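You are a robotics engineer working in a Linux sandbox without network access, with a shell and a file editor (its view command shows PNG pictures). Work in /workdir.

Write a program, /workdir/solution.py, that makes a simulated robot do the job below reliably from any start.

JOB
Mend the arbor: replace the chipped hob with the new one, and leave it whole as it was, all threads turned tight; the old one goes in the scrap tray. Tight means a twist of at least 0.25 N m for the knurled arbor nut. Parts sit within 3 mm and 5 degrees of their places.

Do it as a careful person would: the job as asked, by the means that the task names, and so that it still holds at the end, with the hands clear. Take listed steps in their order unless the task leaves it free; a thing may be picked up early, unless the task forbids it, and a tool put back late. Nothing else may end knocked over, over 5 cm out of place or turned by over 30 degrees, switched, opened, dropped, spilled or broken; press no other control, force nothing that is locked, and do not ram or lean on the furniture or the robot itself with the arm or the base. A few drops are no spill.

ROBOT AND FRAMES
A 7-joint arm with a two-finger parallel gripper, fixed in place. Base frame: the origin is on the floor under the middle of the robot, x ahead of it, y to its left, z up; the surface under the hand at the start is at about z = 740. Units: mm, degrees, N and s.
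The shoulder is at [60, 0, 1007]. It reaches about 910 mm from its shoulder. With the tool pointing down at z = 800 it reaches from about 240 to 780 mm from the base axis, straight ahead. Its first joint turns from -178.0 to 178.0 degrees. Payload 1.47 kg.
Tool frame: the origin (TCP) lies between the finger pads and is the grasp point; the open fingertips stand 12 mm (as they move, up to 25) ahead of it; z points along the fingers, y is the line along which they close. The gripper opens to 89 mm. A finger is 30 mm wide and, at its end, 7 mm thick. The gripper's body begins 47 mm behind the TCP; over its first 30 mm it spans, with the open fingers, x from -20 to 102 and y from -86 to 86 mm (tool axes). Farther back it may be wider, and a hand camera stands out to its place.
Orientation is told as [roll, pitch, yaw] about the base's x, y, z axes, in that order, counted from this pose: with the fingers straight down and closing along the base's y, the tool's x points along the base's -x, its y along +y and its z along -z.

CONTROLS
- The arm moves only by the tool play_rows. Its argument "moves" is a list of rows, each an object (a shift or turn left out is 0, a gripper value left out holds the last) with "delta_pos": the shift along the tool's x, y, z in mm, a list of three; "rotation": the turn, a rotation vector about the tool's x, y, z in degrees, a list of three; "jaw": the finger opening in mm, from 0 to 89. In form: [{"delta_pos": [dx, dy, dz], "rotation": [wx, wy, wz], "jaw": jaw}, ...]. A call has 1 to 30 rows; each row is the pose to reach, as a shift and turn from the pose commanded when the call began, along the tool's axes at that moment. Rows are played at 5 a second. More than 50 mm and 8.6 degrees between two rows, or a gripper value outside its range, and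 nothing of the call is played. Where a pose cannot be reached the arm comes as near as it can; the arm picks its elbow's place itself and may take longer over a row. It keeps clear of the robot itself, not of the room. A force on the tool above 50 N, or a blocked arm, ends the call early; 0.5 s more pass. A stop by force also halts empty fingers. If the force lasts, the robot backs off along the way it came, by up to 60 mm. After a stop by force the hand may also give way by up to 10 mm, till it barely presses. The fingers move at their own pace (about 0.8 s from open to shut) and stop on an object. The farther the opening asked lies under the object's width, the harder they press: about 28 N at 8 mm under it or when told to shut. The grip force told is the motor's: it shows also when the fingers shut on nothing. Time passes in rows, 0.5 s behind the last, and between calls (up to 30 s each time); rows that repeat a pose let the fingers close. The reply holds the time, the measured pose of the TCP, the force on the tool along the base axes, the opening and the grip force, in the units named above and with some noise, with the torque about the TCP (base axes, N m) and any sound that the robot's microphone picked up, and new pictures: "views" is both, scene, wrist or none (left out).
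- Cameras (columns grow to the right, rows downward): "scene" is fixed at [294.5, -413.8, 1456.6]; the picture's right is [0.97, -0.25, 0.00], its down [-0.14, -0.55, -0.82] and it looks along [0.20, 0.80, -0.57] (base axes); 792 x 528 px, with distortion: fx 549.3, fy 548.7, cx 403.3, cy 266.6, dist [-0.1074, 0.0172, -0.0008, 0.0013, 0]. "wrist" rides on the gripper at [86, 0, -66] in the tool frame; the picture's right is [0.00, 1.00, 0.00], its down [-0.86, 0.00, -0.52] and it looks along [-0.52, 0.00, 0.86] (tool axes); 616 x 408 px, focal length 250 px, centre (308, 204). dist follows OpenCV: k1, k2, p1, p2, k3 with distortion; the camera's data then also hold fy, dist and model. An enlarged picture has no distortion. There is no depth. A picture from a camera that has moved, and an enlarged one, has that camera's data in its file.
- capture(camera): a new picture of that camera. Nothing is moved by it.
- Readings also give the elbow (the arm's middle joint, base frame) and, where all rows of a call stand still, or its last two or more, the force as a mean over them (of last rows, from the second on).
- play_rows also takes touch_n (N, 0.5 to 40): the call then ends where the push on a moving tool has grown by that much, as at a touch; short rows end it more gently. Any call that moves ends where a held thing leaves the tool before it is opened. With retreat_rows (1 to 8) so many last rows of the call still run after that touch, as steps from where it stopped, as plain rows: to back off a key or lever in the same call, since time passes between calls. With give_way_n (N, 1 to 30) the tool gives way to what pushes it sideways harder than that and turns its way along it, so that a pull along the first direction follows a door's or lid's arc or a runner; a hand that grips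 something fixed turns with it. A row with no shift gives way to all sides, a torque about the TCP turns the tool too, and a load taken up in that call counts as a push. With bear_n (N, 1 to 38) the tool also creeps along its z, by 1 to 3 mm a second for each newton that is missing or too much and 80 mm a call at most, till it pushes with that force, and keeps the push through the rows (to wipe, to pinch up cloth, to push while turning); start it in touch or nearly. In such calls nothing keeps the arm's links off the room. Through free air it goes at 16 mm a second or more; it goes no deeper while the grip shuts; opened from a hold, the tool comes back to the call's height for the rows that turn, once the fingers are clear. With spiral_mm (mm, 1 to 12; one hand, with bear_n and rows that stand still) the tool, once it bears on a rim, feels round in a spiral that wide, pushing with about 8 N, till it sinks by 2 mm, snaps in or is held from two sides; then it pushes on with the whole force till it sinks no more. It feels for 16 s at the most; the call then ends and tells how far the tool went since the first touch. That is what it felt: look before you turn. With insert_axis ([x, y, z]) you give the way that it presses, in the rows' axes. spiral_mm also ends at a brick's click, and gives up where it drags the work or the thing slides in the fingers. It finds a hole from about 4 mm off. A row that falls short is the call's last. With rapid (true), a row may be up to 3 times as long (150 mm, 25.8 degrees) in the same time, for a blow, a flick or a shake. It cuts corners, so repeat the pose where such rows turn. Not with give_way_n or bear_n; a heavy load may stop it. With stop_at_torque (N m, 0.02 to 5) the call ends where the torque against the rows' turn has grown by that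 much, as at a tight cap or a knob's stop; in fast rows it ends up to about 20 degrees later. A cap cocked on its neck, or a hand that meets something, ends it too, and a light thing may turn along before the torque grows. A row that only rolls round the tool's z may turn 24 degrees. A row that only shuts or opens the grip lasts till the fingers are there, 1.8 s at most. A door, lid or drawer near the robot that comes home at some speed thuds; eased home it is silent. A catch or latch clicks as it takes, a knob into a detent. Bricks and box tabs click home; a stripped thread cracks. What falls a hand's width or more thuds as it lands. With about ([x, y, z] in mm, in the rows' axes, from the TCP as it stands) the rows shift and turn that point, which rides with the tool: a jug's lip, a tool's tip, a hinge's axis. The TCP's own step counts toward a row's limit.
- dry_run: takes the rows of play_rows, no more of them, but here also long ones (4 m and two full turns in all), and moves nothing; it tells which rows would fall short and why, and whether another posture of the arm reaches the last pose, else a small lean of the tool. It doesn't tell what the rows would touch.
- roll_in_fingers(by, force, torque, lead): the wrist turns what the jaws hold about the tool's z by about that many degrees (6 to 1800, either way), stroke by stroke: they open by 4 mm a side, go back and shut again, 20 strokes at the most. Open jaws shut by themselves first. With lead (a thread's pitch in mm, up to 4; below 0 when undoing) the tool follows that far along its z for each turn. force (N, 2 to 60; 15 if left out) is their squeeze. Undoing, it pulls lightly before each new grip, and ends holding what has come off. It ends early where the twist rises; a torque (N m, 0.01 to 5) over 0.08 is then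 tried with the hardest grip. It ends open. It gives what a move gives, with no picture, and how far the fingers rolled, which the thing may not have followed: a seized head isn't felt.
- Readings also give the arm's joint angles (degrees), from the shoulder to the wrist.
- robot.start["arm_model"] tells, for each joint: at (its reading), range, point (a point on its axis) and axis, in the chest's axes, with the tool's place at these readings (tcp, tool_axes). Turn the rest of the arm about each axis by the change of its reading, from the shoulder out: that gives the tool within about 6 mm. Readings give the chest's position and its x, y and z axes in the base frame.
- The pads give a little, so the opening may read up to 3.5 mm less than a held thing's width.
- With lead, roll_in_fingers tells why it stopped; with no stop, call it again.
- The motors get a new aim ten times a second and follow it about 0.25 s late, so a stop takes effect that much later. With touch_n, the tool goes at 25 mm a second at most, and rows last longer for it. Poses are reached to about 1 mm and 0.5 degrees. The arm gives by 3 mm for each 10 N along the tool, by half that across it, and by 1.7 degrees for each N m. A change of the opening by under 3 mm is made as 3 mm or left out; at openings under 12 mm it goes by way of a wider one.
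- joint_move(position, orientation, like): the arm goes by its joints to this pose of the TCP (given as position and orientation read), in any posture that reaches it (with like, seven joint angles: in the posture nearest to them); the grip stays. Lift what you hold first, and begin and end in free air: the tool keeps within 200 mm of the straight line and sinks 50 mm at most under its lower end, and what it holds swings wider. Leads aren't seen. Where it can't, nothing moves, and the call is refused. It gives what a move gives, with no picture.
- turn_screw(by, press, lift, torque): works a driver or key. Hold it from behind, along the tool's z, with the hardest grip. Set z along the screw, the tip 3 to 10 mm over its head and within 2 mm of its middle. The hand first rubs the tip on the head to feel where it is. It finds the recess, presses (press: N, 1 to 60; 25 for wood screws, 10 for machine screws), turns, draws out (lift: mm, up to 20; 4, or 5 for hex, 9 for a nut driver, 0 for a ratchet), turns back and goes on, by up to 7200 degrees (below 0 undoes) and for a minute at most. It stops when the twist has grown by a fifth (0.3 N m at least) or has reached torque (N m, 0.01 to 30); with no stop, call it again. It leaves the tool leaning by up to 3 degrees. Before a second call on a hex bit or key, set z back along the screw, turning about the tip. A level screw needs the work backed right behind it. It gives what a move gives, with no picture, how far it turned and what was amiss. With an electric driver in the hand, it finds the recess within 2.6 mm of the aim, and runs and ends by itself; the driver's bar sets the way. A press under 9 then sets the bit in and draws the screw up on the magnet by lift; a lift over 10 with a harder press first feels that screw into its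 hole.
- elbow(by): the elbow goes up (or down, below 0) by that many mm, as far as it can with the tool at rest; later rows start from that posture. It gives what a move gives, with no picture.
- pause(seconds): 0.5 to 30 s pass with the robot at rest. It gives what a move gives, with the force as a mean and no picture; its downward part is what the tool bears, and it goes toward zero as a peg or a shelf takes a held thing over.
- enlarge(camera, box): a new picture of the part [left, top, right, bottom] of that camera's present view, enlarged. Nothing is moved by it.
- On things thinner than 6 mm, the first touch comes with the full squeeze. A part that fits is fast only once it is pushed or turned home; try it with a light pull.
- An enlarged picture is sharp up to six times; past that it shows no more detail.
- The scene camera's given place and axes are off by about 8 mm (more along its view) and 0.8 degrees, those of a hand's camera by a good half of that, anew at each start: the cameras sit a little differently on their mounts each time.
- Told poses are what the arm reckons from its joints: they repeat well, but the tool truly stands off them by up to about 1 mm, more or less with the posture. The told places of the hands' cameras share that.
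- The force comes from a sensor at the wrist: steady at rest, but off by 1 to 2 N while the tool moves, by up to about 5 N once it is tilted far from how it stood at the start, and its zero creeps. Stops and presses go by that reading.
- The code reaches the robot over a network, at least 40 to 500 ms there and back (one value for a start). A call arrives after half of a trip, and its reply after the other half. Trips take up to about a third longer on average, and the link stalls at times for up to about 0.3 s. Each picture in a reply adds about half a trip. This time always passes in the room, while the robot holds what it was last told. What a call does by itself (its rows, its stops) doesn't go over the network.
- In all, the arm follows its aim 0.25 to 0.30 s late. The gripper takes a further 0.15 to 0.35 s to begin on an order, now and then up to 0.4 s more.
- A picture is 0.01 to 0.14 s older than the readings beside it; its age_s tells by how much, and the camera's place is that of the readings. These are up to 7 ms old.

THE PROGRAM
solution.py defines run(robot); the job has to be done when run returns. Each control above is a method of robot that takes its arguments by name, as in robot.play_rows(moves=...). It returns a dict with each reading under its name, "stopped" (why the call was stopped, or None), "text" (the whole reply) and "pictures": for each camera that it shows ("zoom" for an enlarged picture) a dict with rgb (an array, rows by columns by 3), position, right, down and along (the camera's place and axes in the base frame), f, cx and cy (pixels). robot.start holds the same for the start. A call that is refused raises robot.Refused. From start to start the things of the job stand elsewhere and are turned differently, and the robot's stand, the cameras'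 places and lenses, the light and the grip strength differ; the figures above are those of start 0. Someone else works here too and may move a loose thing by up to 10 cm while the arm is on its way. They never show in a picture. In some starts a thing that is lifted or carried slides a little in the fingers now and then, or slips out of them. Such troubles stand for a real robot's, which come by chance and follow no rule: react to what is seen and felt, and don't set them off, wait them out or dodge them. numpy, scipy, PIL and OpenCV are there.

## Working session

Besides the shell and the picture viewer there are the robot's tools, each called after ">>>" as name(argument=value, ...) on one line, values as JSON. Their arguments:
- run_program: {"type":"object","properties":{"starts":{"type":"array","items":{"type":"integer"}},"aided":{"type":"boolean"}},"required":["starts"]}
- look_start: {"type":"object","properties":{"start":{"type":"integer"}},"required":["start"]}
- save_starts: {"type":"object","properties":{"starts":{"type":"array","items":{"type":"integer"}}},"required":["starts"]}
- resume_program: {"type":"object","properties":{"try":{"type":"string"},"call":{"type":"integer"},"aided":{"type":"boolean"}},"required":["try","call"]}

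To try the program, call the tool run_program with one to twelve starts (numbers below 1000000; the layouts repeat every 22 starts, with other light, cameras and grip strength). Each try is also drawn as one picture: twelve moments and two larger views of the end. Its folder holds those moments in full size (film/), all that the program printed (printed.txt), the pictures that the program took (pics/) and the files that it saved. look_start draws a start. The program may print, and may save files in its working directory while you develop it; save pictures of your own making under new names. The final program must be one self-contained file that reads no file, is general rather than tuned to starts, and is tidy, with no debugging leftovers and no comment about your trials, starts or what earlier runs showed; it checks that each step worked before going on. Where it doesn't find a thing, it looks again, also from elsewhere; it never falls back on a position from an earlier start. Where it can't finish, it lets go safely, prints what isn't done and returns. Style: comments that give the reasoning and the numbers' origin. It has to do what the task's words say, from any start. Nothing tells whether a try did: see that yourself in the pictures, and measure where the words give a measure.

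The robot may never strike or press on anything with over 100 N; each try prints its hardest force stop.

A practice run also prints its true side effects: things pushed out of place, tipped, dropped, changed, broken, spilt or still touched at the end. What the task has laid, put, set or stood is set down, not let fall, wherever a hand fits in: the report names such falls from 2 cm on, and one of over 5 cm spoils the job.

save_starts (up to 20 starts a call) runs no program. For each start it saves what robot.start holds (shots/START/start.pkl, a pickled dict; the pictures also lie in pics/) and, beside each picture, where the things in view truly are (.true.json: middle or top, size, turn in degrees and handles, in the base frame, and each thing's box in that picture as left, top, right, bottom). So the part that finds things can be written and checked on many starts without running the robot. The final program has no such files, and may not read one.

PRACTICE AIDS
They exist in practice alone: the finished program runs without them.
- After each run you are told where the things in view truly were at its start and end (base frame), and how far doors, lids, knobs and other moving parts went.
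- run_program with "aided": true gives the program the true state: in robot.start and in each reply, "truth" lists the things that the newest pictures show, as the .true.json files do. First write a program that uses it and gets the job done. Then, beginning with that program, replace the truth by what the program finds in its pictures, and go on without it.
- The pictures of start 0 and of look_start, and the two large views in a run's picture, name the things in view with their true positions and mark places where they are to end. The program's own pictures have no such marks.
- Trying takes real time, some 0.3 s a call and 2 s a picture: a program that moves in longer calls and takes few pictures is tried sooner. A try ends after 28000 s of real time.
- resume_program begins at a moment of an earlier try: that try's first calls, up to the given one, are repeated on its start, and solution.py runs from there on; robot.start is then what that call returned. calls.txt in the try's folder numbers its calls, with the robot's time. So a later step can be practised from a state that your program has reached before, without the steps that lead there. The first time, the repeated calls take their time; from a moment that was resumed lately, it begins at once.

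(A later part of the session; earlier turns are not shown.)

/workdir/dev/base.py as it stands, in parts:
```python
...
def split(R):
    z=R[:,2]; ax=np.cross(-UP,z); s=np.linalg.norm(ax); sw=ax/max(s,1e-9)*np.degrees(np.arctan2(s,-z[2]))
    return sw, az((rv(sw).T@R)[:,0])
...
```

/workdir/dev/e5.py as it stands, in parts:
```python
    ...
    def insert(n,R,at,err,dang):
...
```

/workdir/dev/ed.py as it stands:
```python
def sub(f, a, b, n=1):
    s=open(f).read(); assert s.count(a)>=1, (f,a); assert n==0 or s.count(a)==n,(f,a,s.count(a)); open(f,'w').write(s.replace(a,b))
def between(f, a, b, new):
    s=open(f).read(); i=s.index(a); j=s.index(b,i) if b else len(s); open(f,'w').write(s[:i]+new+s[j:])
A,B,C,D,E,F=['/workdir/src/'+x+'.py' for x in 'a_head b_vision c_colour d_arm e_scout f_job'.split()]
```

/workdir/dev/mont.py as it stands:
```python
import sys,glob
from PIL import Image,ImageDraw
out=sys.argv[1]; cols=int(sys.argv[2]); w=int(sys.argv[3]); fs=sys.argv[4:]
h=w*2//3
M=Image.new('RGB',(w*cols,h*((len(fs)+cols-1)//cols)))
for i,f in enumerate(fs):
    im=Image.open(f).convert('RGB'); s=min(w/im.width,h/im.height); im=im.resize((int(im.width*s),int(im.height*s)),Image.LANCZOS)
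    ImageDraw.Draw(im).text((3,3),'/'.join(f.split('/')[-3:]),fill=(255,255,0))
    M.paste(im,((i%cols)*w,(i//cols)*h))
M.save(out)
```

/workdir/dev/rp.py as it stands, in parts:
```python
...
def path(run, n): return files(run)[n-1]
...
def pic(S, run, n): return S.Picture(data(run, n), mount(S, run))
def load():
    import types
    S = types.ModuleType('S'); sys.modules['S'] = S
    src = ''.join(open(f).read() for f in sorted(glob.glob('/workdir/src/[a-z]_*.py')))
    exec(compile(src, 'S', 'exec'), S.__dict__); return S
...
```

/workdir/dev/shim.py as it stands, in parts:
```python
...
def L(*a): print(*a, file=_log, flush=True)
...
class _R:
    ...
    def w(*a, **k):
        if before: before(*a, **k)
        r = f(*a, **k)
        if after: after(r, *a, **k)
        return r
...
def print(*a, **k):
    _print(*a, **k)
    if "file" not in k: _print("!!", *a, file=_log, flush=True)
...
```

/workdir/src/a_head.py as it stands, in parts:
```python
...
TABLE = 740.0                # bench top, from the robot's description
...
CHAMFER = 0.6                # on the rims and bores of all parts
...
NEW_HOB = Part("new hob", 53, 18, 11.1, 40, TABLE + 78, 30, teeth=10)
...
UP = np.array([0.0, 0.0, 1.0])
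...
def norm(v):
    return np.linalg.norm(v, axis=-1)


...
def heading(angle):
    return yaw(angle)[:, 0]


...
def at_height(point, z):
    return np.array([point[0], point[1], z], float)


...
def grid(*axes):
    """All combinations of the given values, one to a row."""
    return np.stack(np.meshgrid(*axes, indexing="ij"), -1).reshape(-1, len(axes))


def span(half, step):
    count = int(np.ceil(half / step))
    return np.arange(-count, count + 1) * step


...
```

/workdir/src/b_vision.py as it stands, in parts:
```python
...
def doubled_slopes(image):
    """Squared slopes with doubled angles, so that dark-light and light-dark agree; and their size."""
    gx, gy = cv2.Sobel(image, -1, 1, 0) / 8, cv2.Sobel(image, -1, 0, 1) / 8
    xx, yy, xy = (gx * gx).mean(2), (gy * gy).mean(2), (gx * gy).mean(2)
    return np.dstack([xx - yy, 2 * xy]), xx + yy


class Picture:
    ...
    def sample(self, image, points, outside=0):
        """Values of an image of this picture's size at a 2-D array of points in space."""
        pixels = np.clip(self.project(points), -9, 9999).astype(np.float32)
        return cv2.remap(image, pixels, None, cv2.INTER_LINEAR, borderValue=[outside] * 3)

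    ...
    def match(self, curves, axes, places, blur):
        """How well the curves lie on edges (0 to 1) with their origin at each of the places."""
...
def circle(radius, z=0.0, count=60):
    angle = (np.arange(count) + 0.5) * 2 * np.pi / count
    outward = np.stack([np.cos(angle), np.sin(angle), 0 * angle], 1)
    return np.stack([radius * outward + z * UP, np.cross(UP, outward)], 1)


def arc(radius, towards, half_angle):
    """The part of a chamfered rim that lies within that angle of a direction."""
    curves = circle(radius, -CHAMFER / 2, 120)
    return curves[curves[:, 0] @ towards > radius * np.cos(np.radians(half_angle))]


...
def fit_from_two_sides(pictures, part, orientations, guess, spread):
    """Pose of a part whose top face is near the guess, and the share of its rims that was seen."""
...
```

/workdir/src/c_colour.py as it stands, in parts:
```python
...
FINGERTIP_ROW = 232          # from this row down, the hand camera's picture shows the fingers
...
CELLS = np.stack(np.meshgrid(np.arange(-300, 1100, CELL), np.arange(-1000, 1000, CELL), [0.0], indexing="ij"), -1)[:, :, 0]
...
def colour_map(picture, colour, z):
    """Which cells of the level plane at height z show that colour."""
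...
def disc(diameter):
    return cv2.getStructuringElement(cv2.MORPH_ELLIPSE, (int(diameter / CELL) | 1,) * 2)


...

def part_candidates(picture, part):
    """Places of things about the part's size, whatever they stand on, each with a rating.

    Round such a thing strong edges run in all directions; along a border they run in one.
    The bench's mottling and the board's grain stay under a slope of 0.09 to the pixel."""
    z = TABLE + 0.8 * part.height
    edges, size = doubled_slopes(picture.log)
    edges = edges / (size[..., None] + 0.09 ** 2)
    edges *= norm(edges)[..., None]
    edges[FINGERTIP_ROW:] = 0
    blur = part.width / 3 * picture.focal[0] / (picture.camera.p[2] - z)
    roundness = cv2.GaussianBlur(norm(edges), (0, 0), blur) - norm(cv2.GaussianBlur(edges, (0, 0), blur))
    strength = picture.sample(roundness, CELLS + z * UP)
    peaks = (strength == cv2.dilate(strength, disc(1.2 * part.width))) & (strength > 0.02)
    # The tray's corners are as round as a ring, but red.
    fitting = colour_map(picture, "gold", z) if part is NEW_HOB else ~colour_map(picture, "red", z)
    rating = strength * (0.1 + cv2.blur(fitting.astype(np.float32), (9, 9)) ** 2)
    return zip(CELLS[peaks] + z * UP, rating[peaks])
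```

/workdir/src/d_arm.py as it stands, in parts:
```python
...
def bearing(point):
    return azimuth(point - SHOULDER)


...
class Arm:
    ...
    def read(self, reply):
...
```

```bash
cd /workdir; grep -A75 "slipped" runs/017_start18/log.txt | grep -v "fly<\|refine" | cut -c1-170 | head -60; grep -B6 "slipped" runs/017_start18/log.txt | cut -c1-200
```

```text
!! new hob: it slipped out of the fingers; looking again
== free_hand new hob call 264
  .265 set_jaws<free_hand<mend  p[401.3 289.4 849.9] F[-0.3 -0.5  0. ] T[0.03, -0.02, 0.03] 72.8 j[58, 9, -19, 164, -3, -41, 4] t391 
  .266 straighten<free_hand<mend  p[ 401.   289.  1079.6] F[-0.3 -0.7  0.4] T[0.05, -0.01, 0.03] 72.8 j[28, -36, 12, 152, 21, 16, -15] t393 
  .267 joint_movestraighten<free_hand<mend  p[ 427.1  310.1 1080. ] F[ 0.5 -0.1  0. ] T[0.0, 0.06, 0.0] 72.8 j[35, 0, 4, 98, 0, 81, 0] t395 
== refit new hob call 267
  .269 enlarge pic55
  .270 capture pic56
  .272 enlarge pic57
  .273 capture pic58
    fit_from_two_sides [405.4 281.1 767.7] lean0.3 yaw-0.0 0.04
    fit_from_two_sides [406.  286.6 767.4] lean34.2 yaw4.5 0.04
* inspect new hob [401.2 289.4 780. ] truth ([389.0, 373.0, 760.0], 146.0, 180)
  .275 capture pic59
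  .277 capture pic60
  .279 capture pic61
  .281 capture pic62
  .286 capture pic63
  .289 enlarge pic64
  .290 capture pic65
  .292 enlarge pic66
  .293 capture pic67
    fit_from_two_sides [411.7  70.1 774.6] lean1.6 yaw0.0 0.42
    fit_from_two_sides [411.3  72.6 766. ] lean32.9 yaw2.9 0.27
* inspect new hob [416.  64. 786.] truth ([389.0, 373.0, 760.0], 146.0, 180)
  .296 enlarge pic68
  .298 enlarge pic69
  .300 enlarge pic70
  .302 enlarge pic71
  .306 enlarge pic72
  .308 enlarge pic73
  .310 enlarge pic74
    fit_from_two_sides [413.9  46.3 763.5] lean50.1 yaw-120.3 0.33
    fit_from_two_sides [420.5  33.4 778.8] lean68.5 yaw-75.3 0.23
    fit_from_two_sides [442.1  44.2 784.7] lean70.8 yaw-36.3 0.26
    fit_from_two_sides [446.7  69.4 782.5] lean68.3 yaw8.7 0.22
    fit_from_two_sides [421.8  71.3 757.2] lean49.4 yaw83.7 0.24
    fit_from_two_sides [410.8  82.1 765.5] lean69.6 yaw134.7 0.28
* lying new hob [416.  64. 786.] truth ([389.0, 373.0, 760.0], 146.0, 180) None
  .312 enlarge pic75
  .259 move<settle<reach  p[401.1 289.6 829.4] F[-0.2 -0.5  0.1] T[0.03, -0.02, 0.02] 75.6 j[59, 15, -20, 163, -4, -46, 7] t381 
  .260 feel<reach<pick touch=3 p[402.1 289.5 772.9] F[-0.2 -0.6  0.3] T[0.04, 0.0, 0.04] 75.6 j[56, 32, -17, 158, -4, -58, 11] t384 
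  .261 move<settle<reach  p[401.9 289.4 773. ] F[-0.4 -0.7  0.2] T[0.04, -0.02, 0.04] 75.6 j[56, 32, -17, 158, -4, -58, 10] t385 
  .262 set_jaws<close_on<grasp  p[402.  289.3 773. ] F[-0.3 -0.6  0.2] T[0.07, -0.08, 0.01] 53.2 j[56, 32, -17, 158, -5, -58, 10] t387 
  .263 elbowfly<pick<fetch  p[401.9 289.2 773. ] F[-0.8 -1.   1.4] T[-0.02, -0.02, 0.05] 53.2 j[56, 32, -17, 158, -5, -58, 10] t388 
  .264 fly<pick<fetch  p[401.2 289.4 850.1] F[-0.3 -0.5 -0.1] T[0.05, -0.04, 0.03] 42.8 j[58, 8, -19, 164, -3, -41, 4] t389 @ 4: the held thing left the tool
!! new hob: it slipped out of the fingers; looking again
```

```bash
cd /workdir; grep "spot" runs/017_start24/log.txt; grep -A2000 "== refit bush" runs/017_start24/log.txt | grep "^\*\|capture" | cut -c1-150 | tr '\n' ' ' | sed 's/\* /\n* /g' | head -60
```

```text
* spot nut [ 392. -388.  740.]
* spot medium ring [ 324. -332.  740.]
* spot bush [  88. -596.  740.]
* spot long ring [  92. -504.  740.]
* spot new hob [ 220. -480.  740.]
  .361 capture pic83   .364 capture pic85 
* inspect bush [  87.4 -596.4  770. ] truth ([139.0, -602.0, 755.0], 101.0, 0)   .366 capture pic86   .368 capture pic87   .370 capture pic88   .373 capture pic89   .376 capture pic91   .379 capture pic93 
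* inspect bush [ 148. -544.  776.] truth ([139.0, -602.0, 755.0], 101.0, 0) 
* lying bush [ 148. -544.  776.] truth ([139.0, -602.0, 755.0], 101.0, 0) None   .398 capture pic101   .401 capture pic103   .407 capture pic105 
* inspect bush [ 272. -644.  776.] truth ([139.0, -602.0, 755.0], 101.0, 0) 
* lying bush [ 272. -644.  776.] truth ([139.0, -602.0, 755.0], 101.0, 0) None 
* arbor [ 379.2 -573.   936. ] 128.9 [([379.0, -574.0, 838.0], 130.0)] 
* on_arbor bush truth ([139.0, -602.0, 755.0], 101.0, 0)   .440 capture pic116   .443 capture pic117   .446 capture pic119   .449 capture pic121 
* inspect bush [ 164. -708.  776.] truth ([139.0, -602.0, 755.0], 101.0, 0) 
* lying bush [ 164. -708.  776.] truth ([139.0, -602.0, 755.0], 101.0, 0) None   .470 capture pic129   .473 capture pic131   .476 capture pic133 
* inspect bush [ 288. -576.  776.] truth ([139.0, -602.0, 755.0], 101.0, 0) 
* lying bush [ 288. -576.  776.] truth ([139.0, -602.0, 755.0], 101.0, 0) None   .498 capture pic141   .502 capture pic142   .506 capture pic144   .514 capture pic146 
* inspect bush [ 324. -740.  776.] truth ([139.0, -602.0, 755.0], 101.0, 0) 
* lying bush [ 324. -740.  776.] truth ([139.0, -602.0, 755.0], 101.0, 0) None   .535 capture pic154   .538 capture pic155   .540 capture pic156   .542 capture pic157   .545 capture pic159   .548 capture pic161 
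* inspect bush [   8. -300.  776.] truth ([139.0, -602.0, 755.0], 101.0, 0) 
* lying bush [   8. -300.  776.] truth ([139.0, -602.0, 755.0], 101.0, 0) None   .568 capture pic169   .572 capture pic170   .576 capture pic171   .579 capture pic173   .582 capture pic175 
* inspect bush [ 396. -484.  776.] truth ([139.0, -602.0, 755.0], 101.0, 0) 
* lying bush [ 396. -484.  776.] truth ([139.0, -602.0, 755.0], 101.0, 0) None 
```

```bash
cd /workdir; cp -r runs/017_start18 runs/017_start24 keep/; python3 dev/mont.py /tmp/m.png 3 600 $(python3 dev/rp.py 017_start18:{54,56,59,61} 017_start24:{85,86,89,90,92}); grep -A2000 "slipped" runs/017_start18/log.txt | grep "^\* insp" | cut -c1-60; grep "spot" runs/017_start18/log.txt
```

```text
* inspect new hob [401.2 289.4 780. ] truth ([389.0, 373.0, 
* inspect new hob [416.  64. 786.] truth ([389.0, 373.0, 760
* inspect new hob [512.  56. 786.] truth ([389.0, 373.0, 760
* inspect new hob [608.  68. 786.] truth ([389.0, 373.0, 760
* inspect new hob [500. 268. 786.] truth ([389.0, 373.0, 760
* inspect new hob [464. 352. 786.] truth ([389.0, 373.0, 760
* inspect new hob [528. -64. 786.] truth ([389.0, 373.0, 760
* inspect new hob [628. -52. 786.] truth ([389.0, 373.0, 760
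* spot nut [404. 136. 740.]
* spot medium ring [444. -16. 740.]
* spot bush [388. 396. 740.]
* spot long ring [300. 380. 740.]
* spot new hob [404. 292. 740.]
```

View /tmp/m.png

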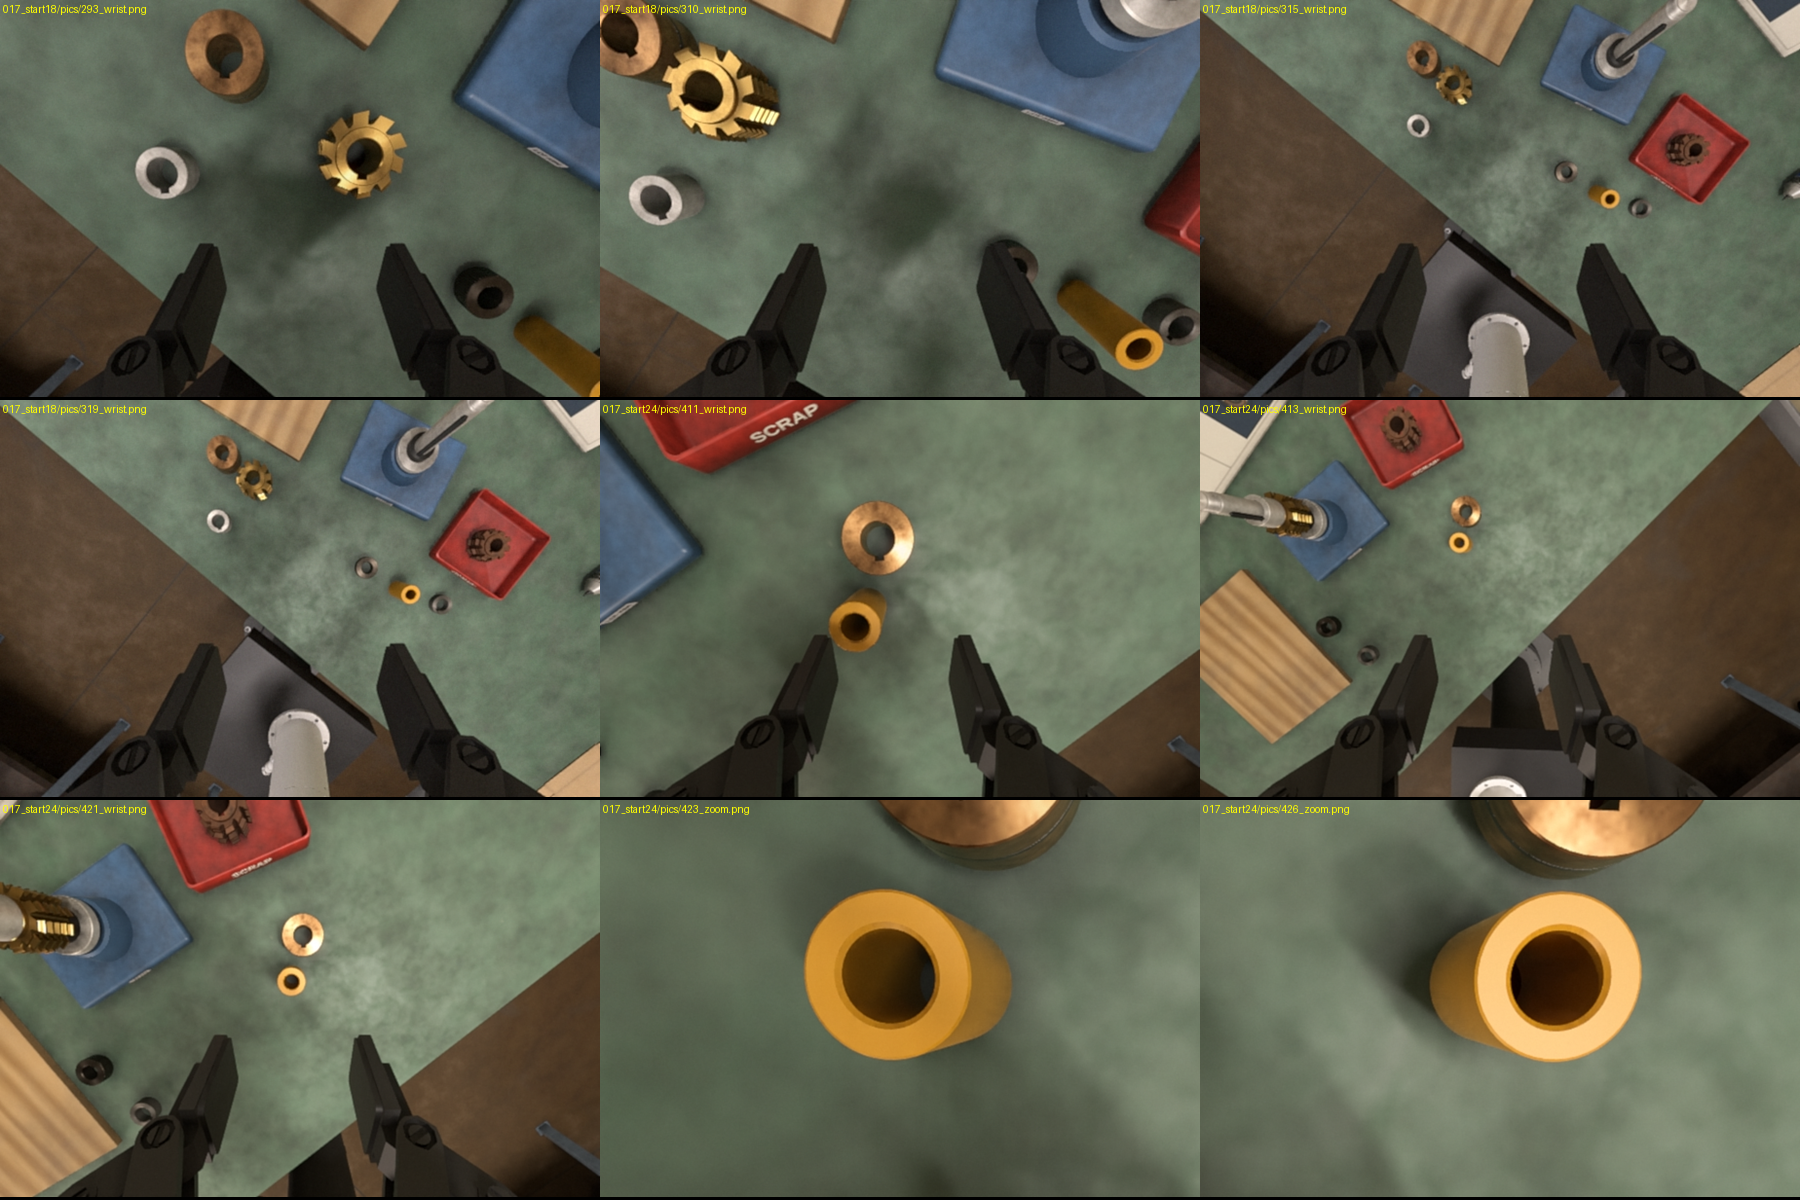

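```bash
cd /workdir; cat > /tmp/t2.py <<'E'
import sys,re,glob,time; sys.path.insert(0,'dev')
import rp, numpy as np, cv2
np.set_printoptions(precision=0,suppress=True)
S=rp.load()
def standing(picture,part,near):
    steps=S.span(250,1.5)
    places=S.at_height(near,S.TABLE+part.height+3)+S.grid(steps,steps,[0])
    b,r=(np.maximum(picture.match(S.circle(rad,count=24),np.eye(3),places,1.0),0) for rad in (part.bore+.3,part.face-.3))
    sc=(np.sqrt(b*r) if not part.teeth else b).reshape(len(steps),-1).astype(np.float32)
    pk=((sc==cv2.dilate(sc,np.ones((21,21),np.uint8)))&(sc>.15)).ravel()
    return list(zip(sc.ravel()[pk],places[pk]))
P={p.name:p for p in (S.NUT,S.MEDIUM_RING,S.BUSH,S.LONG_RING,S.NEW_HOB)}
for d in sorted(glob.glob('runs/017_*')):
    run=d[5:]; L=open(d+'/log.txt').read()
    pre,post=L.split('== refit new hob',1)
    spots={m[1]:np.array([float(x) for x in m[2].split()]) for m in re.finditer(r'\* spot (.*) \[(.*)\]',pre)}
    m=re.search(r'\* inspect new hob \[[^\]]*\] p\[([^\]]*)\]',post); spots['new hob']=np.array([float(x) for x in m[1].split()])
    pics=[rp.pic(S,run,int(k)) for k in re.findall(r'capture pic(\d+)',post)[:3]]
    out=run[4:]+' '
    for n,p in spots.items():
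        if n not in P: continue
        t=time.time()
        c=[e for pic in pics for e in standing(pic,P[n],p)]
        true=max([s for s,q in c if S.norm((q-p)*S.FLAT)<12],default=0)
        oth=[(s,q) for s,q in c if all(S.norm((q-o)*S.FLAT)>22 for o in spots.values())]
        out+=f'| {n[:4]} {true:.2f} {max(s for s,q in oth):.2f} n{sum(s>true for s,q in oth)} '
    print(out,round(time.time()-t,1),flush=True)
for run,ks,part,p in (('017_start18',(59,60,61),S.NEW_HOB,[401,289,0]),('017_start24',(86,87,88),S.BUSH,[88,-596,0])):
    c=sorted([e for k in ks for e in standing(rp.pic(S,run,k),part,np.array(p))],key=lambda e:-e[0])[:8]
    print([(round(float(s),2),q[:2].tolist()) for s,q in c])
E
python3 /tmp/t2.py
```

```text
start1 | nut 0.43 0.37 n0 | medi 0.47 0.49 n1 | bush 0.53 0.31 n0 | long 0.61 0.48 n0 | new  0.47 0.42 n0  0.7
start11 | nut 0.65 0.39 n0 | medi 0.54 0.48 n0 | bush 0.67 0.34 n0 | long 0.71 0.36 n0 | new  0.66 0.40 n0  0.6
start12 | new  0.67 0.31 n0 | nut 0.60 0.33 n0 | medi 0.57 0.51 n0 | bush 0.68 0.27 n0 | long 0.68 0.54 n0  0.6
start16 | nut 0.49 0.38 n0 | medi 0.60 0.48 n0 | bush 0.62 0.32 n0 | long 0.62 0.47 n0 | new  0.56 0.41 n0  0.6
start18 | nut 0.57 0.44 n0 | medi 0.51 0.49 n0 | bush 0.64 0.27 n0 | long 0.64 0.32 n0 | new  0.59 0.36 n0  0.7
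start19 | nut 0.56 0.33 n0 | medi 0.50 0.52 n1 | bush 0.65 0.31 n0 | long 0.67 0.49 n0 | new  0.59 0.43 n0  0.6
start20 | nut 0.67 0.49 n0 | medi 0.53 0.50 n0 | bush 0.67 0.34 n0 | long 0.62 0.50 n0 | new  0.46 0.42 n0  0.6
start21 | nut 0.72 0.39 n0 | medi 0.55 0.50 n0 | bush 0.62 0.29 n0 | long 0.73 0.29 n0 | new  0.67 0.37 n0  0.7
start24 | nut 0.44 0.38 n0 | medi 0.45 0.36 n0 | bush 0.00 0.54 n34 | long 0.60 0.45 n0 | new  0.53 0.58 n2  0.6
start25 | nut 0.44 0.46 n1 | medi 0.45 0.44 n0 | bush 0.50 0.35 n0 | long 0.64 0.46 n0 | new  0.44 0.53 n4  0.7
start26 | nut 0.48 0.38 n0 | medi 0.53 0.47 n0 | bush 0.56 0.32 n0 | long 0.64 0.43 n0 | new  0.61 0.43 n0  0.6
start27 | nut 0.68 0.40 n0 | medi 0.72 0.39 n0 | bush 0.51 0.37 n0 | long 0.60 0.38 n0 | new  0.51 0.40 n0  0.6
[(0.56, [407.0, 83.5]), (0.56, [407.0, 83.5]), (0.49, [387.5, 373.0]), (0.48, [300.5, 374.5]), (0.48, [414.5, 52.0]), (0.47, [384.5, 430.0]), (0.47, [420.5, 56.5]), (0.47, [300.5, 374.5])]
[(0.54, [140.5, -597.5]), (0.54, [140.5, -596.0]), (0.43, [140.5, -593.0]), (0.36, [151.0, -551.0]), (0.35, [-149.0, -347.0]), (0.29, [307.0, -345.5]), (0.29, [145.0, -540.5]), (0.28, [154.0, -549.5])]
```

```bash
cd /workdir; cat > /tmp/t3.py <<'E'
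import sys,re,glob; sys.path.insert(0,'dev')
import rp, numpy as np
from multiprocessing import Pool
np.set_printoptions(precision=1,suppress=True)
S=rp.load()
def job(a):
    run,name,pics,wide,g=a
    P=[rp.pic(S,run,k) for k in pics]; W=[rp.pic(S,run,k) for k in wide]
    out=f"{run[4:]} {name} "
    for part in (S.LONG_RING,S.MEDIUM_RING):
        p,s=S.fit_from_two_sides(P,part,S.UPRIGHT,g,6); out+=f"| {s:.2f} z{p.p[2]:.1f} l{p.lean:.0f} "
    face=np.median([w.sample(w.log,p.p+np.array([S.circle(r)[:,0] for r in (14,16)])).mean(2) for w in W])
    out+=f"| bright {face-np.median([w.log[:230].mean(2) for w in W]):.2f}"
    return out
J=[]
for d in sorted(glob.glob('runs/017_*')):
    run=d[5:]; z=[];w=[]
    for l in open(f'runs/{run}/log.txt'):
        m=re.search(r'enlarge pic(\d+)',l)
        if m: z.append(int(m[1]))
        m=re.search(r'capture pic(\d+)',l)
        if m: w.append(int(m[1]))
        m=re.match(r'\* inspect (long|medium) ring \[[^\]]*\] p\[([^\]]*)\]',l)
        if m: J.append((run,m[1],z[-2:],w[-2:],np.array([float(x) for x in m[2].split()])))
J.sort(key=lambda j:j[1])
with Pool(2) as p:
    for o in p.imap(job,J): print(o,flush=True)
E
time python3 /tmp/t3.py
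```

```text
start1 long | 0.81 z761.4 l0 | 0.75 z761.4 l1 | bright 0.74
start11 long | 0.88 z761.3 l0 | 0.82 z761.3 l1 | bright 0.56
start12 long | 0.81 z762.0 l0 | 0.74 z762.0 l2 | bright 0.64
start16 long | 0.70 z761.4 l0 | 0.64 z761.8 l1 | bright 0.74
start19 long | 0.64 z762.1 l1 | 0.60 z761.9 l0 | bright 0.59
start20 long | 0.61 z762.3 l0 | 0.57 z762.4 l1 | bright 0.54
start21 long | 0.69 z761.0 l1 | 0.63 z760.9 l1 | bright 0.48
start24 long | 0.81 z761.6 l1 | 0.74 z761.6 l1 | bright 0.74
start25 long | 0.60 z762.2 l0 | 0.58 z762.2 l0 | bright 0.63
start26 long | 0.81 z761.6 l0 | 0.74 z761.7 l1 | bright 0.62
start26 long | 0.68 z761.4 l0 | 0.60 z761.7 l2 | bright 0.65
start26 long | 0.64 z762.7 l1 | 0.60 z762.9 l0 | bright 0.69
start27 long | 0.64 z761.1 l0 | 0.61 z761.4 l3 | bright 0.76
start1 medium | 0.71 z756.1 l1 | 0.81 z756.2 l0 | bright 0.31
start1 medium | 0.76 z756.0 l1 | 0.84 z756.0 l0 | bright 0.21
start11 medium | 0.76 z754.8 l2 | 0.83 z754.8 l0 | bright 0.13
start12 medium | 0.78 z756.1 l1 | 0.79 z756.1 l1 | bright 0.09
start16 medium | 0.72 z755.8 l1 | 0.73 z755.6 l1 | bright 0.16
start19 medium | 0.68 z756.4 l1 | 0.71 z756.2 l0 | bright 0.13
start20 medium | 0.67 z756.4 l2 | 0.69 z756.4 l2 | bright 0.04
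start21 medium | 0.88 z755.2 l1 | 0.93 z755.1 l0 | bright 0.07
start21 medium | 0.76 z755.2 l1 | 0.80 z755.2 l0 | bright 0.16
start25 medium | 0.57 z756.2 l2 | 0.61 z756.2 l0 | bright 0.04
start25 medium | 0.58 z756.7 l2 | 0.55 z756.3 l2 | bright 0.11
start25 medium | 0.57 z755.3 l0 | 0.58 z755.3 l1 | bright 0.12
start26 medium | 0.75 z756.2 l1 | 0.81 z756.3 l0 | bright 0.09
start27 medium | 0.54 z755.6 l1 | 0.62 z755.6 l0 | bright 0.17
real	0m4.260s
user	0m7.164s
sys	0m0.563s
```

```bash
cd /workdir; f(){ grep -v "^    " runs/017_start$1/log.txt | grep -m1 -B$3 -A$4 "$2" | cut -c1-185; echo; }; grep -v "^    " runs/017_start19/log.txt | grep -B70 -m1 "sticks" | grep -v "move<wriggle\|fly<" | cut -c1-185 | tail -22;  f 25 "fell short" 6 0;  grep -v "^    " runs/017_start25/log.txt | grep -B70 -m1 "sticks" | grep -v "move<wriggle\|fly<" | cut -c1-185 | tail -16
```

```text
  .243 enlarge pic53
  .244 capture pic54
* inspect new hob [488.3 160.5 779.9] p[488.1 159.7 779.7] lean 0.0 err[-0.9 -0.3 -0.3] yaw-0.2 tilt 0
* grip new hob [array([ 20.5, 453.2, 773. ,   0.3, -48. ,   0.4]), array([ 11.4, 617.8, 977.3,  -2.7, -47.9,  -3.2])] 20.5
  .245 set_jaws<reach<pick  p[421.8 172.4 844.1] F[0.1 0.1 0.2] T[0.0, 0.01, 0.0] 75.6 j[13, -9, 14, 158, 8, 11, -6] t409 
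  .248 move<settle<reach  p[484.8 158.4 830.1] F[0.1 0.1 0.2] T[-0.02, 0.01, 0.0] 75.6 j[44, 16, -26, 162, -8, -45, 10] t413 
  .249 feel<reach<pick touch=3 p[484.7 158.6 773.1] F[0.  0.1 0. ] T[-0.01, -0.01, -0.02] 75.6 j[40, 32, -22, 157, -8, -57, 13] t416 
  .250 move<settle<reach  p[484.7 158.6 773.3] F[0.  0.1 0.1] T[0.0, 0.0, -0.01] 75.6 j[40, 32, -22, 157, -8, -57, 13] t418 
  .251 set_jaws<close_on<grasp  p[484.7 158.6 773.3] F[0.  0.  0.2] T[-0.01, -0.03, -0.04] 53.2 j[40, 32, -22, 157, -8, -57, 13] t419 
  .255 enlarge pic55
* arbor [669.4 122.2 936. ] 152.2 [([670.0, 122.0, 838.0], 153.0)]
  .257 enlarge pic56
* load new hob shift [ 0.1 -0.2  0.2] turn [-0.7  0.   0.7] p[669.2 121.9 995.9] lean 0.2 err[-0.8 -0.1 -0.1] yaw-1.0 tilt 0
  .258 move<settle<put_on  p[665.5 122.2 977.9] F[ 0.1  0.1 -3.7] T[-0.02, 0.05, -0.02] 53.2 j[16, 8, -8, 128, -24, -5, 24] t428 
  .259 move<settle<put_on  p[665.9 121.  977.8] F[ 0.2  0.4 -3.7] T[-0.03, 0.05, -0.03] 53.2 j[15, 8, -7, 128, -24, -5, 24] t430 
  .260 feel<slide<put_on touch=5 p[666.1 121.4 879.1] F[ 1.3  2.2 -2.9] T[0.07, 0.01, -0.03] 53.2 j[29, 24, -23, 129, -20, -21, 25] t434 
  .261 feel<slide<put_on touch=5 p[666.6 121.4 857.7] F[ 0.2  1.2 -2.4] T[0.04, 0.06, -0.02] 53.2 j[29, 27, -23, 129, -18, -24, 25] t436 @ 6: touch
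  .262 feel<slide<put_on touch=5 p[666.6 121.4 857.7] F[-0.3  0.7 -1.7] T[0.02, 0.02, -0.01] 53.2 j[29, 27, -23, 129, -18, -25, 24] t438 @ 2: touch
* wriggle new hob -1 824.0
  .263 move<ease<wriggle  p[666.6 121.4 857.7] F[-0.4  0.3 -3.1] T[0.0, 0.05, -0.01] 53.2 j[29, 27, -23, 129, -18, -24, 24] t439 
* wriggle done False 823.9
!! new hob: it sticks on the shaft; looking again
  .262 fly<travel<look_from  p[624.9  20.4 845.2] F[-0.6  0.2  0. ] T[-0.02, -0.05, -0.03] 72.8 j[-17, 19, 17, 119, -161, 6, 155] t468 
  .263 elbowfly<travel<look_from  p[625.   20.4 845.1] F[-0.7  0.3  0. ] T[-0.02, -0.04, -0.04] 72.8 j[-17, 19, 17, 119, -161, 6, 155] t470 
  .264 fly<travel<look_from  p[ 510.3   16.1 1098.9] F[-0.5  0.4  0. ] T[-0.03, -0.05, -0.01] 72.8 j[61, 25, -87, 86, -145, -74, 152] t473 
  .265 capture pic63
  .266 elbowfly<travel<look_from  p[ 510.4   15.  1099.1] F[-0.3  0.1  0.4] T[0.01, -0.01, 0.0] 72.8 j[49, 13, -60, 84, -163, -69, 166] t475 
  .267 fly<travel<look_from  p[ 621.8   17.9 1099.4] F[-0.4  0.2  0.2] T[-0.02, -0.03, -0.01] 72.8 j[11, 50, -54, 24, -133, -93, 168] t477 
!! chipped hob: the arm fell short; looking again

  .444 move<settle<reach  p[636.5 167.1 830.4] F[-0.1  0.3  0. ] T[-0.02, -0.01, 0.0] 70.0 j[19, 33, -4, 93, 3, 53, 0] t774 
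  .445 feel<reach<pick touch=3 p[636.5 167.6 769.9] F[-0.2  0.2  0.2] T[-0.01, -0.01, 0.0] 70.0 j[19, 39, -4, 95, 3, 46, 0] t778 
  .446 move<settle<reach  p[636.5 167.6 770.2] F[-0.2  0.2  0.2] T[0.0, -0.01, 0.0] 70.0 j[19, 39, -4, 95, 3, 46, 0] t779 
  .447 set_jaws<close_on<grasp  p[636.4 167.9 770.3] F[-0.3  0.3  0.4] T[-0.02, -0.08, 0.01] 47.6 j[19, 39, -4, 95, 3, 45, 0] t781 
  .451 enlarge pic108
* arbor [478.7 272.2 936. ] -146.7 [([479.0, 273.0, 838.0], -147.0)]
  .453 enlarge pic109
* load bush shift [-0.4  0.3  1.3] turn [ 0. -0.  0.] p[478.5 271.8 984.7] lean 0.2 err[-0.5 -1.2 74.7] yaw0.5 tilt 0
  .454 move<settle<put_on  p[479.7 272.7 975.2] F[-0.1  0.4 -3.2] T[-0.03, -0.01, 0.01] 47.2 j[27, 5, 5, 109, 0, 65, 4] t792 
  .455 move<settle<put_on  p[479.2 272.6 974.7] F[-0.2  0.3 -3.2] T[-0.01, -0.01, 0.0] 47.2 j[27, 5, 5, 109, 0, 65, 4] t793 
  .456 feel<slide<put_on touch=5 p[479.3 272.6 948.6] F[ 0.1  0.  -2.4] T[0.0, -0.04, 0.02] 47.2 j[27, 6, 5, 112, -1, 61, 4] t796 @ 7: touch
  .457 feel<slide<put_on touch=5 p[479.3 272.6 948.5] F[-0.1  0.1 -2.6] T[0.0, -0.03, 0.01] 47.2 j[27, 6, 5, 112, -1, 61, 4] t797 @ 2: touch
* wriggle bush -1 918.0
  .458 move<ease<wriggle  p[479.3 272.6 948.5] F[-0.2  0.1 -3. ] T[0.0, -0.02, 0.0] 47.2 j[27, 6, 5, 112, -1, 61, 4] t798 
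* wriggle done False 916.3
!! bush: it sticks on the shaft; looking again
```

```bash
cd /workdir; grep -v "^    " runs/017_start25/log.txt | grep -A62 "^  \.458 " | grep -v "fly<" | sed 's/move<wriggle<slide//; s/ j\[.*//' | cut -c1-150; grep -B6 "load bush" runs/017_start25/log.txt | tail -7 | cut -c1-150; grep -A22 sticks runs/017_start19/log.txt | grep "^\*"
```

```text
  .458 move<ease<wriggle  p[479.3 272.6 948.5] F[-0.2  0.1 -3. ] T[0.0, -0.02, 0.0] 47.2
  .459   p[479.3 272.6 948.4] F[-3.  -1.7  3.7] T[-0.06, 0.07, 0.02] 47.2
  .460   p[479.3 272.6 948.4] F[-6.3 -3.1  4.9] T[-0.09, 0.07, 0.01] 47.2
  .461   p[479.3 272.7 948.3] F[-3.2 -3.9  4.3] T[-0.1, 0.08, 0.04] 47.2
  .462   p[479.4 272.6 948.1] F[-1.4 -2.2  3.3] T[-0.04, 0.02, 0.02] 47.2
  .463   p[479.4 272.5 948. ] F[0.2 1.2 2.8] T[0.02, -0.06, 0.0] 47.2
  .464   p[479.5 272.6 947.9] F[-6.  -1.4  5.4] T[-0.02, 0.05, -0.01] 47.2
  .465   p[479.6 272.7 947.9] F[-6.2 -5.7  6.5] T[-0.05, 0.09, 0.07] 47.2
  .466   p[479.5 272.7 947.7] F[-3.4 -4.4  5. ] T[-0.06, 0.02, 0.03] 47.2
  .467   p[479.3 272.7 947. ] F[-0.2 -2.9  3.4] T[-0.06, -0.05, 0.03] 47.2
  .468   p[479.2 272.6 946.6] F[4.2 1.2 0.6] T[0.02, -0.12, -0.03] 47.2
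  .469   p[479.2 272.6 946.6] F[4.4 3.3 0.3] T[0.07, -0.11, -0.08] 47.2
  .470   p[479.3 272.5 946.6] F[1.3 4.3 0.8] T[0.06, -0.13, -0.13] 47.2
  .471   p[479.4 272.6 946.6] F[-4.1  0.7  3. ] T[-0.02, -0.01, -0.06] 47.2
  .472   p[479.3 272.4 946.6] F[-2.4 -1.4  3.3] T[-0.02, 0.05, -0.08] 47.2
  .473   p[479.5 272.5 946.5] F[-0.9  0.1  2.5] T[-0.05, -0.11, -0.01] 47.2
  .474   p[479.4 272.8 946.5] F[-0.5  0.6  3. ] T[0.11, 0.14, -0.17] 47.2
  .475   p[479.  272.6 946.5] F[-0.4  0.6  3.1] T[0.0, 0.06, -0.2] 47.2
  .476   p[479.3 272.6 946.8] F[ 1.5  1.2 -4. ] T[0.0, -0.06, 0.01] 47.2
* wriggle done False 916.3
!! bush: it sticks on the shaft; looking again
== free_hand bush call 476
  .477 set_jaws<release<let_go  p[479.2 272.7 948.4] F[ 0.1  0.4 -1.1] T[-0.02, -0.04, 0.01] 67.6
  .478 let_go<free_hand<mend  p[479.2 273.  971.9] F[ 0.   0.2 -0.1] T[-0.01, 0.02, 0.01] 67.6
  .479 straighten<free_hand<mend  p[ 478.8  272.9 1079. ] F[-0.3  0.1  0.1] T[0.01, -0.04, 0.0] 67.6
  .480 joint_movestraighten<free_hand<mend  p[ 461.7  261.5 1079.4] F[-0.4  0.1  0.1] T[-0.01, -0.03, 0.0] 67.6
== refit bush call 480
  .482 enlarge pic110
* arbor [478.7 272.  936. ] -146.7 [([479.0, 273.0, 838.0], -147.0)]
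  .484 enlarge pic111
  .488 enlarge pic112
* on_arbor bush p[478.7 272.  913.8] lean 0.0 err[-0.3 -1.   3.8] yaw0.3 tilt 0
* grip bush [array([ 33. , 499.3, 973. ,   0. ,  -0. ,  -3.7])] 0.0
  .489 set_jaws<reach<take_off  p[487.1 155.3 969.8] F[-0.5  0.2  0.2] T[-0.03, -0.02, -0.01] 70.8
  .493 move<settle<reach  p[478.9 271.9 973.8] F[-0.1  0.5  0.2] T[-0.05, 0.0, 0.0] 70.8
  .494 feel<reach<take_off touch=3 p[478.7 272.1 912.3] F[-0.5  0.3  0.4] T[-0.03, -0.05, 0.01] 70.8
  .495 move<settle<reach  p[478.7 272.1 912.6] F[-0.5  0.2  0.4] T[0.0, -0.06, 0.01] 70.8
  .496 set_jaws<close_on<grasp  p[478.6 272.4 912.6] F[-0.7  0.4  0.5] T[0.01, -0.09, 0.01] 46.4
  .497 move<ease<take_off  p[478.6 272.4 912.6] F[-1.1  1.2  0.5] T[-0.03, -0.06, 0.01] 46.4
  .498 feel<slide<take_off touch=8 p[478.6 272.3 912.7] F[-0.6  0.7  0.4] T[-0.03, -0.03, 0.01] 46.4
* wriggle bush 1 883.9
  .499 move<ease<wriggle  p[478.6 272.3 912.7] F[-0.5  0.2  0.6] T[-0.03, -0.01, 0.01] 46.4
  .500   p[478.7 272.1 917.7] F[ 1.4  0.9 -4.2] T[-0.01, 0.02, 0.0] 46.4
* wriggle done True 888.9
  .501 feel<slide<take_off touch=8 p[478.4 272.  973. ] F[-0.2  0.4 -3.4] T[-0.04, -0.01, -0.01] 46.4
* slid bush 941.0 944.2
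  .504 capture pic113
* spot bush [636. 168. 740.]
  .507 feel<set_down<park touch=2 p[636.7 168.5 763.7] F[-0.5  0.  -2. ] T[0.01, -0.03, 0.0] 46.4
  .508 feel<set_down<park touch=2 p[636.6 168.5 763.7] F[-0.7 -0.2 -2.1] T[0.05, -0.03, 0.0] 46.4
  .509 set_jaws<release<let_go  p[636.7 168.5 763.8] F[-0.5  0.  -0.4] T[0.01, -0.04, 0.0] 68.0
* arbor [478.8 272.2 936. ] -146.6 [([479.0, 273.0, 838.0], -147.0)]
  .529 fly<travel<put_on  p[478.9 272.7 984.2] F[-0.4  0.4 -3.5] T[-0.03, -0.05, 0.0] 47.6 j[26, 5, 7, 108, 0, 66, 4] t908 
  .530 enlarge pic119
    refine [479.4 272.6 985.2] lean0.3 yaw-146.5 0.74
    refine [479.  272.6 985.1] lean0.1 yaw-145.7 0.67
    find_notch [479.  272.6 985.1] lean0.1 yaw-145.7 0.47
* load bush shift [ 0.3  0.1 -0. ] turn [-0.  -0.  -0.4] p[479.  272.6 985.1] lean 0.1 err[ 0.  -0.4 75.1] yaw0.9 tilt 0
* arbor [669.2 122.2 936. ] 152.2 [([670.0, 122.0, 838.0], 153.0)]
* on_arbor new hob p[669.2 122.2 858. ] lean 0.0 err[-0.8  0.2  0. ] yaw-0.8 tilt 0
```

```bash
cd /workdir; grep "^\*.*bush\|^\*.*long" runs/017_start25/log.txt | cut -c1-150; python3 dev/mont.py /tmp/m.png 3 600 $(python3 dev/rp.py 017_start25:{109,111,112})
```

```text
* on_arbor bush p[478.6 272.1 910. ] lean 0.0 err[-0.4 -0.9  0. ] yaw0.4 tilt 0
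* grip bush [array([ 33. , 499.3, 973. ,   0. ,  -0. ,  -3.6])] 0.0
* slid bush 941.0 944.2
* load bush shift [ 0.3  0.1 -0.2] turn [ 0.   0.  -0.1] p[478.4 272.  974.4] lean 0.1 err[-0.6 -1.  64.4] yaw0.5 tilt 0
* spot bush [636. 168. 740.]
* on_arbor long ring p[478.5 272.2 880. ] lean 0.0 err[-0.5 -0.8  0. ] yaw0.3 tilt 0
* grip long ring [array([ 33. , 499.2, 979.5,   0. ,  -0. ,  -3.7])] 0.0
* slid long ring 941.0 944.2
* load long ring shift [0.3 0.1 0. ] turn [-0.  0.  0.] p[478.7 272.3 966.2] lean 0.0 err[-0.3 -0.7 86.2] yaw0.3 tilt 0
* spot long ring [432. -28. 740.]
* inspect long ring [432.5 -28.  761.9] p[432.1 -28.4 762.2] lean 0.0 err[ -46.9 -301.4 -117.8] yaw-30.3 tilt 0
* grip long ring [array([ -4.4, 373.2, 775.7,  -0. ,   0. ,   3.1]), array([ 33. , 499.3, 979.5,   0. ,  -0. ,  -3.7])] 0.0
* load long ring shift [ 0.2 -0.2 -0.1] turn [0.  0.  0.4] p[478.6 272.4 978.1] lean 0.1 err[-0.4 -0.5 98.1] yaw-0.0 tilt 0
* slid long ring 858.0 858.0
* on_arbor long ring p[478.6 271.9 880. ] lean 0.0 err[-0.4 -1.1  0. ] yaw0.3 tilt 0
* inspect bush [636.5 167.7 770.2] p[636.1 167.3 771. ] lean 0.0 err[ 157.1 -105.7 -139. ] yaw-15.6 tilt 0
* grip bush [array([ 16.2, 599.9, 770. ,  -0. ,   0. ,  -2.8]), array([ 33. , 499.2, 973. ,   0. ,  -0. ,  -3.7])] 0.0
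* load bush shift [-0.4  0.3  1.3] turn [ 0. -0.  0.] p[478.5 271.8 984.7] lean 0.2 err[-0.5 -1.2 74.7] yaw0.5 tilt 0
* wriggle bush -1 918.0
* on_arbor bush p[478.7 272.  913.8] lean 0.0 err[-0.3 -1.   3.8] yaw0.3 tilt 0
* grip bush [array([ 33. , 499.3, 973. ,   0. ,  -0. ,  -3.7])] 0.0
* wriggle bush 1 883.9
* slid bush 941.0 944.2
* spot bush [636. 168. 740.]
* inspect bush [636.5 168.5 764.9] p[625.  162.  770.9] lean 0.0 err[ 146.  -111.  -139.1] yaw-8.9 tilt 0
* grip bush [array([ 16. , 587.7, 769.9,  -0. ,   0. ,   4.1]), array([ 33. , 499.3, 973. ,   0. ,  -0. ,  -3.7])] 0.0
* load bush shift [ 0.3  0.1 -0. ] turn [-0.  -0.  -0.4] p[479.  272.6 985.1] lean 0.1 err[ 0.  -0.4 75.1] yaw0.9 tilt 0
* slid bush 880.0 880.7
* on_arbor bush p[478.9 272.3 910. ] lean 0.0 err[-0.1 -0.7  0. ] yaw0.3 tilt 0
```

View /tmp/m.png

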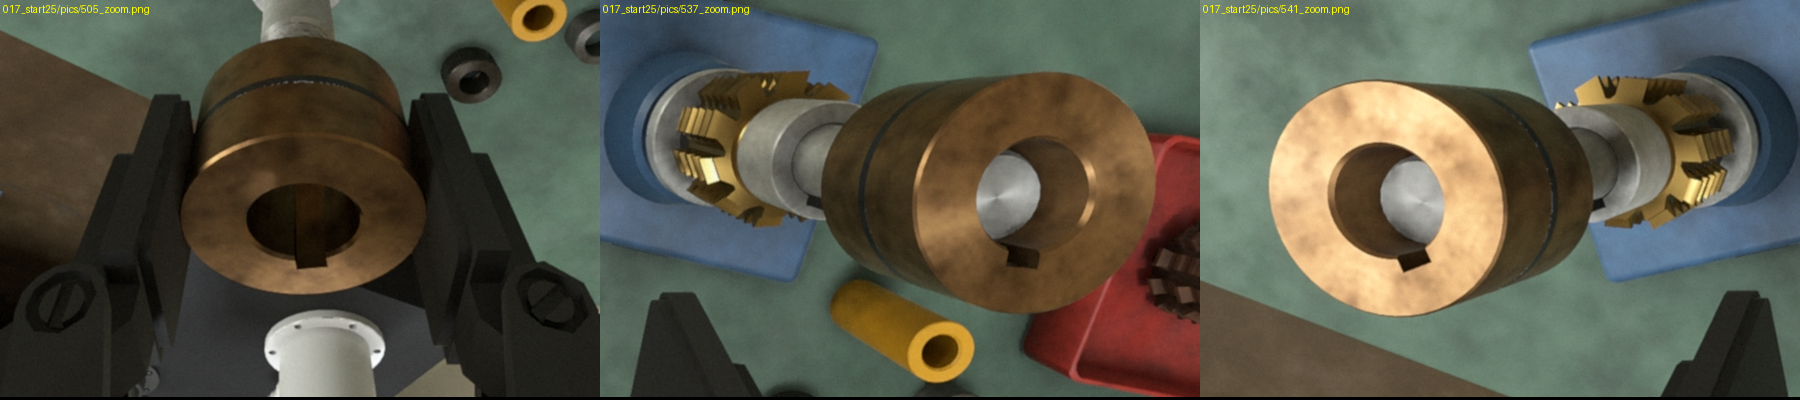

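```bash
cd /workdir; cp -r runs/017_start25 keep/; grep -B4 "load bush shift .-0.4" runs/017_start25/log.txt | cut -c1-140; cat > /tmp/t4.py <<'E'
import sys,re,glob; sys.path.insert(0,'dev')
import rp, numpy as np
S=rp.load(); part=S.BUSH
seat=np.array([478.7,272,910.])
places = seat + np.outer(np.arange(-5, S.SHAFT_TOP - part.seat + 1, 0.4), S.UP)
bore=rim=0
for side,k in ((90,111),(-90,112)):
    towards=S.heading(S.bearing(seat)+side); p=rp.pic(S,'017_start25',k)
    bore += p.match(S.arc(part.bore, towards, 78), np.eye(3), places, 0.3) / 2
    rim += p.match(S.arc(part.face - .3, towards, 125), np.eye(3), places, 0.3) / 2
sc=np.maximum(bore,0)**.25*np.maximum(rim,0)**.75
for i in range(1,len(sc)-1):
    if rim[i]>.12 and rim[i]>=max(rim[i-1],rim[i+1]): print(round(places[i,2],1),'rim',rim[i].round(2),'bore',bore[i].round(2),sc[i].round(2))
E
python3 /tmp/t4.py; grep -h "find_notch" -A1 runs/017_*/log.txt | grep -B1 "^\* load" | grep -v "^--" | paste - - | awk '{for(i=1;i<=NF;i++) if($i=="load") print $(i+1), $(i-2)}' | sort | awk '{a[$1]=a[$1]" "$2} END{for(k in a) print k,a[k]}'
```

```text
  .453 enlarge pic109
    refine [478.5 271.8 984.7] lean1.4 yaw-146.5 0.70
    refine [478.5 271.8 984.7] lean0.2 yaw-142.1 0.67
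    find_notch [478.5 271.8 984.7] lean0.2 yaw-142.1 0.30
* load bush shift [-0.4  0.3  1.3] turn [ 0. -0.  0.] p[478.5 271.8 984.7] lean 0.2 err[-0.5 -1.2 74.7] yaw0.5 tilt 0
914.2 rim 0.31 bore 0.1 0.24
918.2 rim 0.18 bore 0.05 0.13
921.0 rim 0.13 bore 0.04 0.1
926.6 rim 0.16 bore 0.13 0.15
929.0 rim 0.22 bore 0.13 0.19
932.2 rim 0.15 bore 0.01 0.07
chipped  0.35 0.51 0.52 0.68 0.71 0.73 0.74 0.76 0.76 0.78 0.79 0.80
new  0.26 0.37 0.44 0.48 0.54 0.54 0.55 0.58 0.59 0.60 0.62 0.64 0.66 0.69 0.69 0.69 0.70 0.70 0.75 0.76 0.79 0.82 0.84
bush  0.30 0.30 0.35 0.40 0.47 0.50 0.52 0.56 0.59 0.63 0.66 0.69 0.69 0.70 0.72 0.74 0.74 0.75 0.75 0.76 0.77 0.78 0.79 0.80
long  0.35 0.47 0.49 0.56 0.62 0.66 0.67 0.67 0.70 0.70 0.71 0.73 0.73 0.73 0.73 0.75 0.76 0.76 0.76 0.79 0.79 0.79 0.81
medium  0.21 0.28 0.31 0.32 0.32 0.43 0.43 0.47 0.56 0.59 0.63 0.63 0.64 0.66 0.69 0.69 0.70 0.70 0.71 0.71 0.71 0.71 0.72 0.77 0.77
```

```bash
cd /workdir/dev; python3 - <<'E'
from ed import *
between(C,'def part_candidates(','','''def fitting_colour(picture, part):
    """For each cell, how well its colour suits the part. The tray's corners are round, but red."""
    z = TABLE + 0.8 * part.height
    fitting = colour_map(picture, "gold", z) if part is NEW_HOB else ~colour_map(picture, "red", z)
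    return 0.1 + cv2.blur(fitting.astype(np.float32), (9, 9)) ** 2


def ring_candidates(picture, part, near):
    """Places round that one which show the rims of the part standing, each with a rating."""
    steps = span(350, 1.5)
    places = at_height(near, TABLE + part.height + 3) + grid(steps, steps, [0])
    bore, rim = (np.maximum(picture.match(circle(radius, count=24), np.eye(3), places, 1.0), 0)
                 for radius in (part.bore + CHAMFER / 2, part.face - CHAMFER / 2))
    strength = (bore * (bore if part.teeth else rim)).reshape(len(steps), -1)
    peaks = (strength == cv2.dilate(strength, np.ones((21, 21)))) & (strength > 0.06)
    return zip(places[peaks.ravel()], strength[peaks])


def lump_candidates(picture, part):
    """Places of things about the part's size, however they lie, each with a rating.

    Round such a thing strong edges run in all directions; along a border they run in one.
    The bench's mottling and the board's grain stay under a slope of 0.09 to the pixel."""
    z = TABLE + 0.8 * part.height
    edges, size = doubled_slopes(picture.log)
    edges = edges / (size[..., None] + 0.09 ** 2)
    edges *= norm(edges)[..., None]
    edges[FINGERTIP_ROW:] = 0
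    blur = part.width / 3 * picture.focal[0] / (picture.camera.p[2] - z)
    roundness = cv2.GaussianBlur(norm(edges), (0, 0), blur) - norm(cv2.GaussianBlur(edges, (0, 0), blur))
    strength = picture.sample(roundness, CELLS + z * UP)
    peaks = (strength == cv2.dilate(strength, disc(1.2 * part.width))) & (strength > 0.02)
    return zip(CELLS[peaks] + z * UP, strength[peaks])


''')
E
grep -n "free_hand\|self.slide" ../src/f_job.py
```

```text
64:                    self.free_hand(part)
70:    def free_hand(self, part):
232:        self.slide(height, -1)
323:        self.slide(SHAFT_TOP + 5, +1)
380:            job.free_hand(job.steps[0][1] if job.steps else NUT)
```

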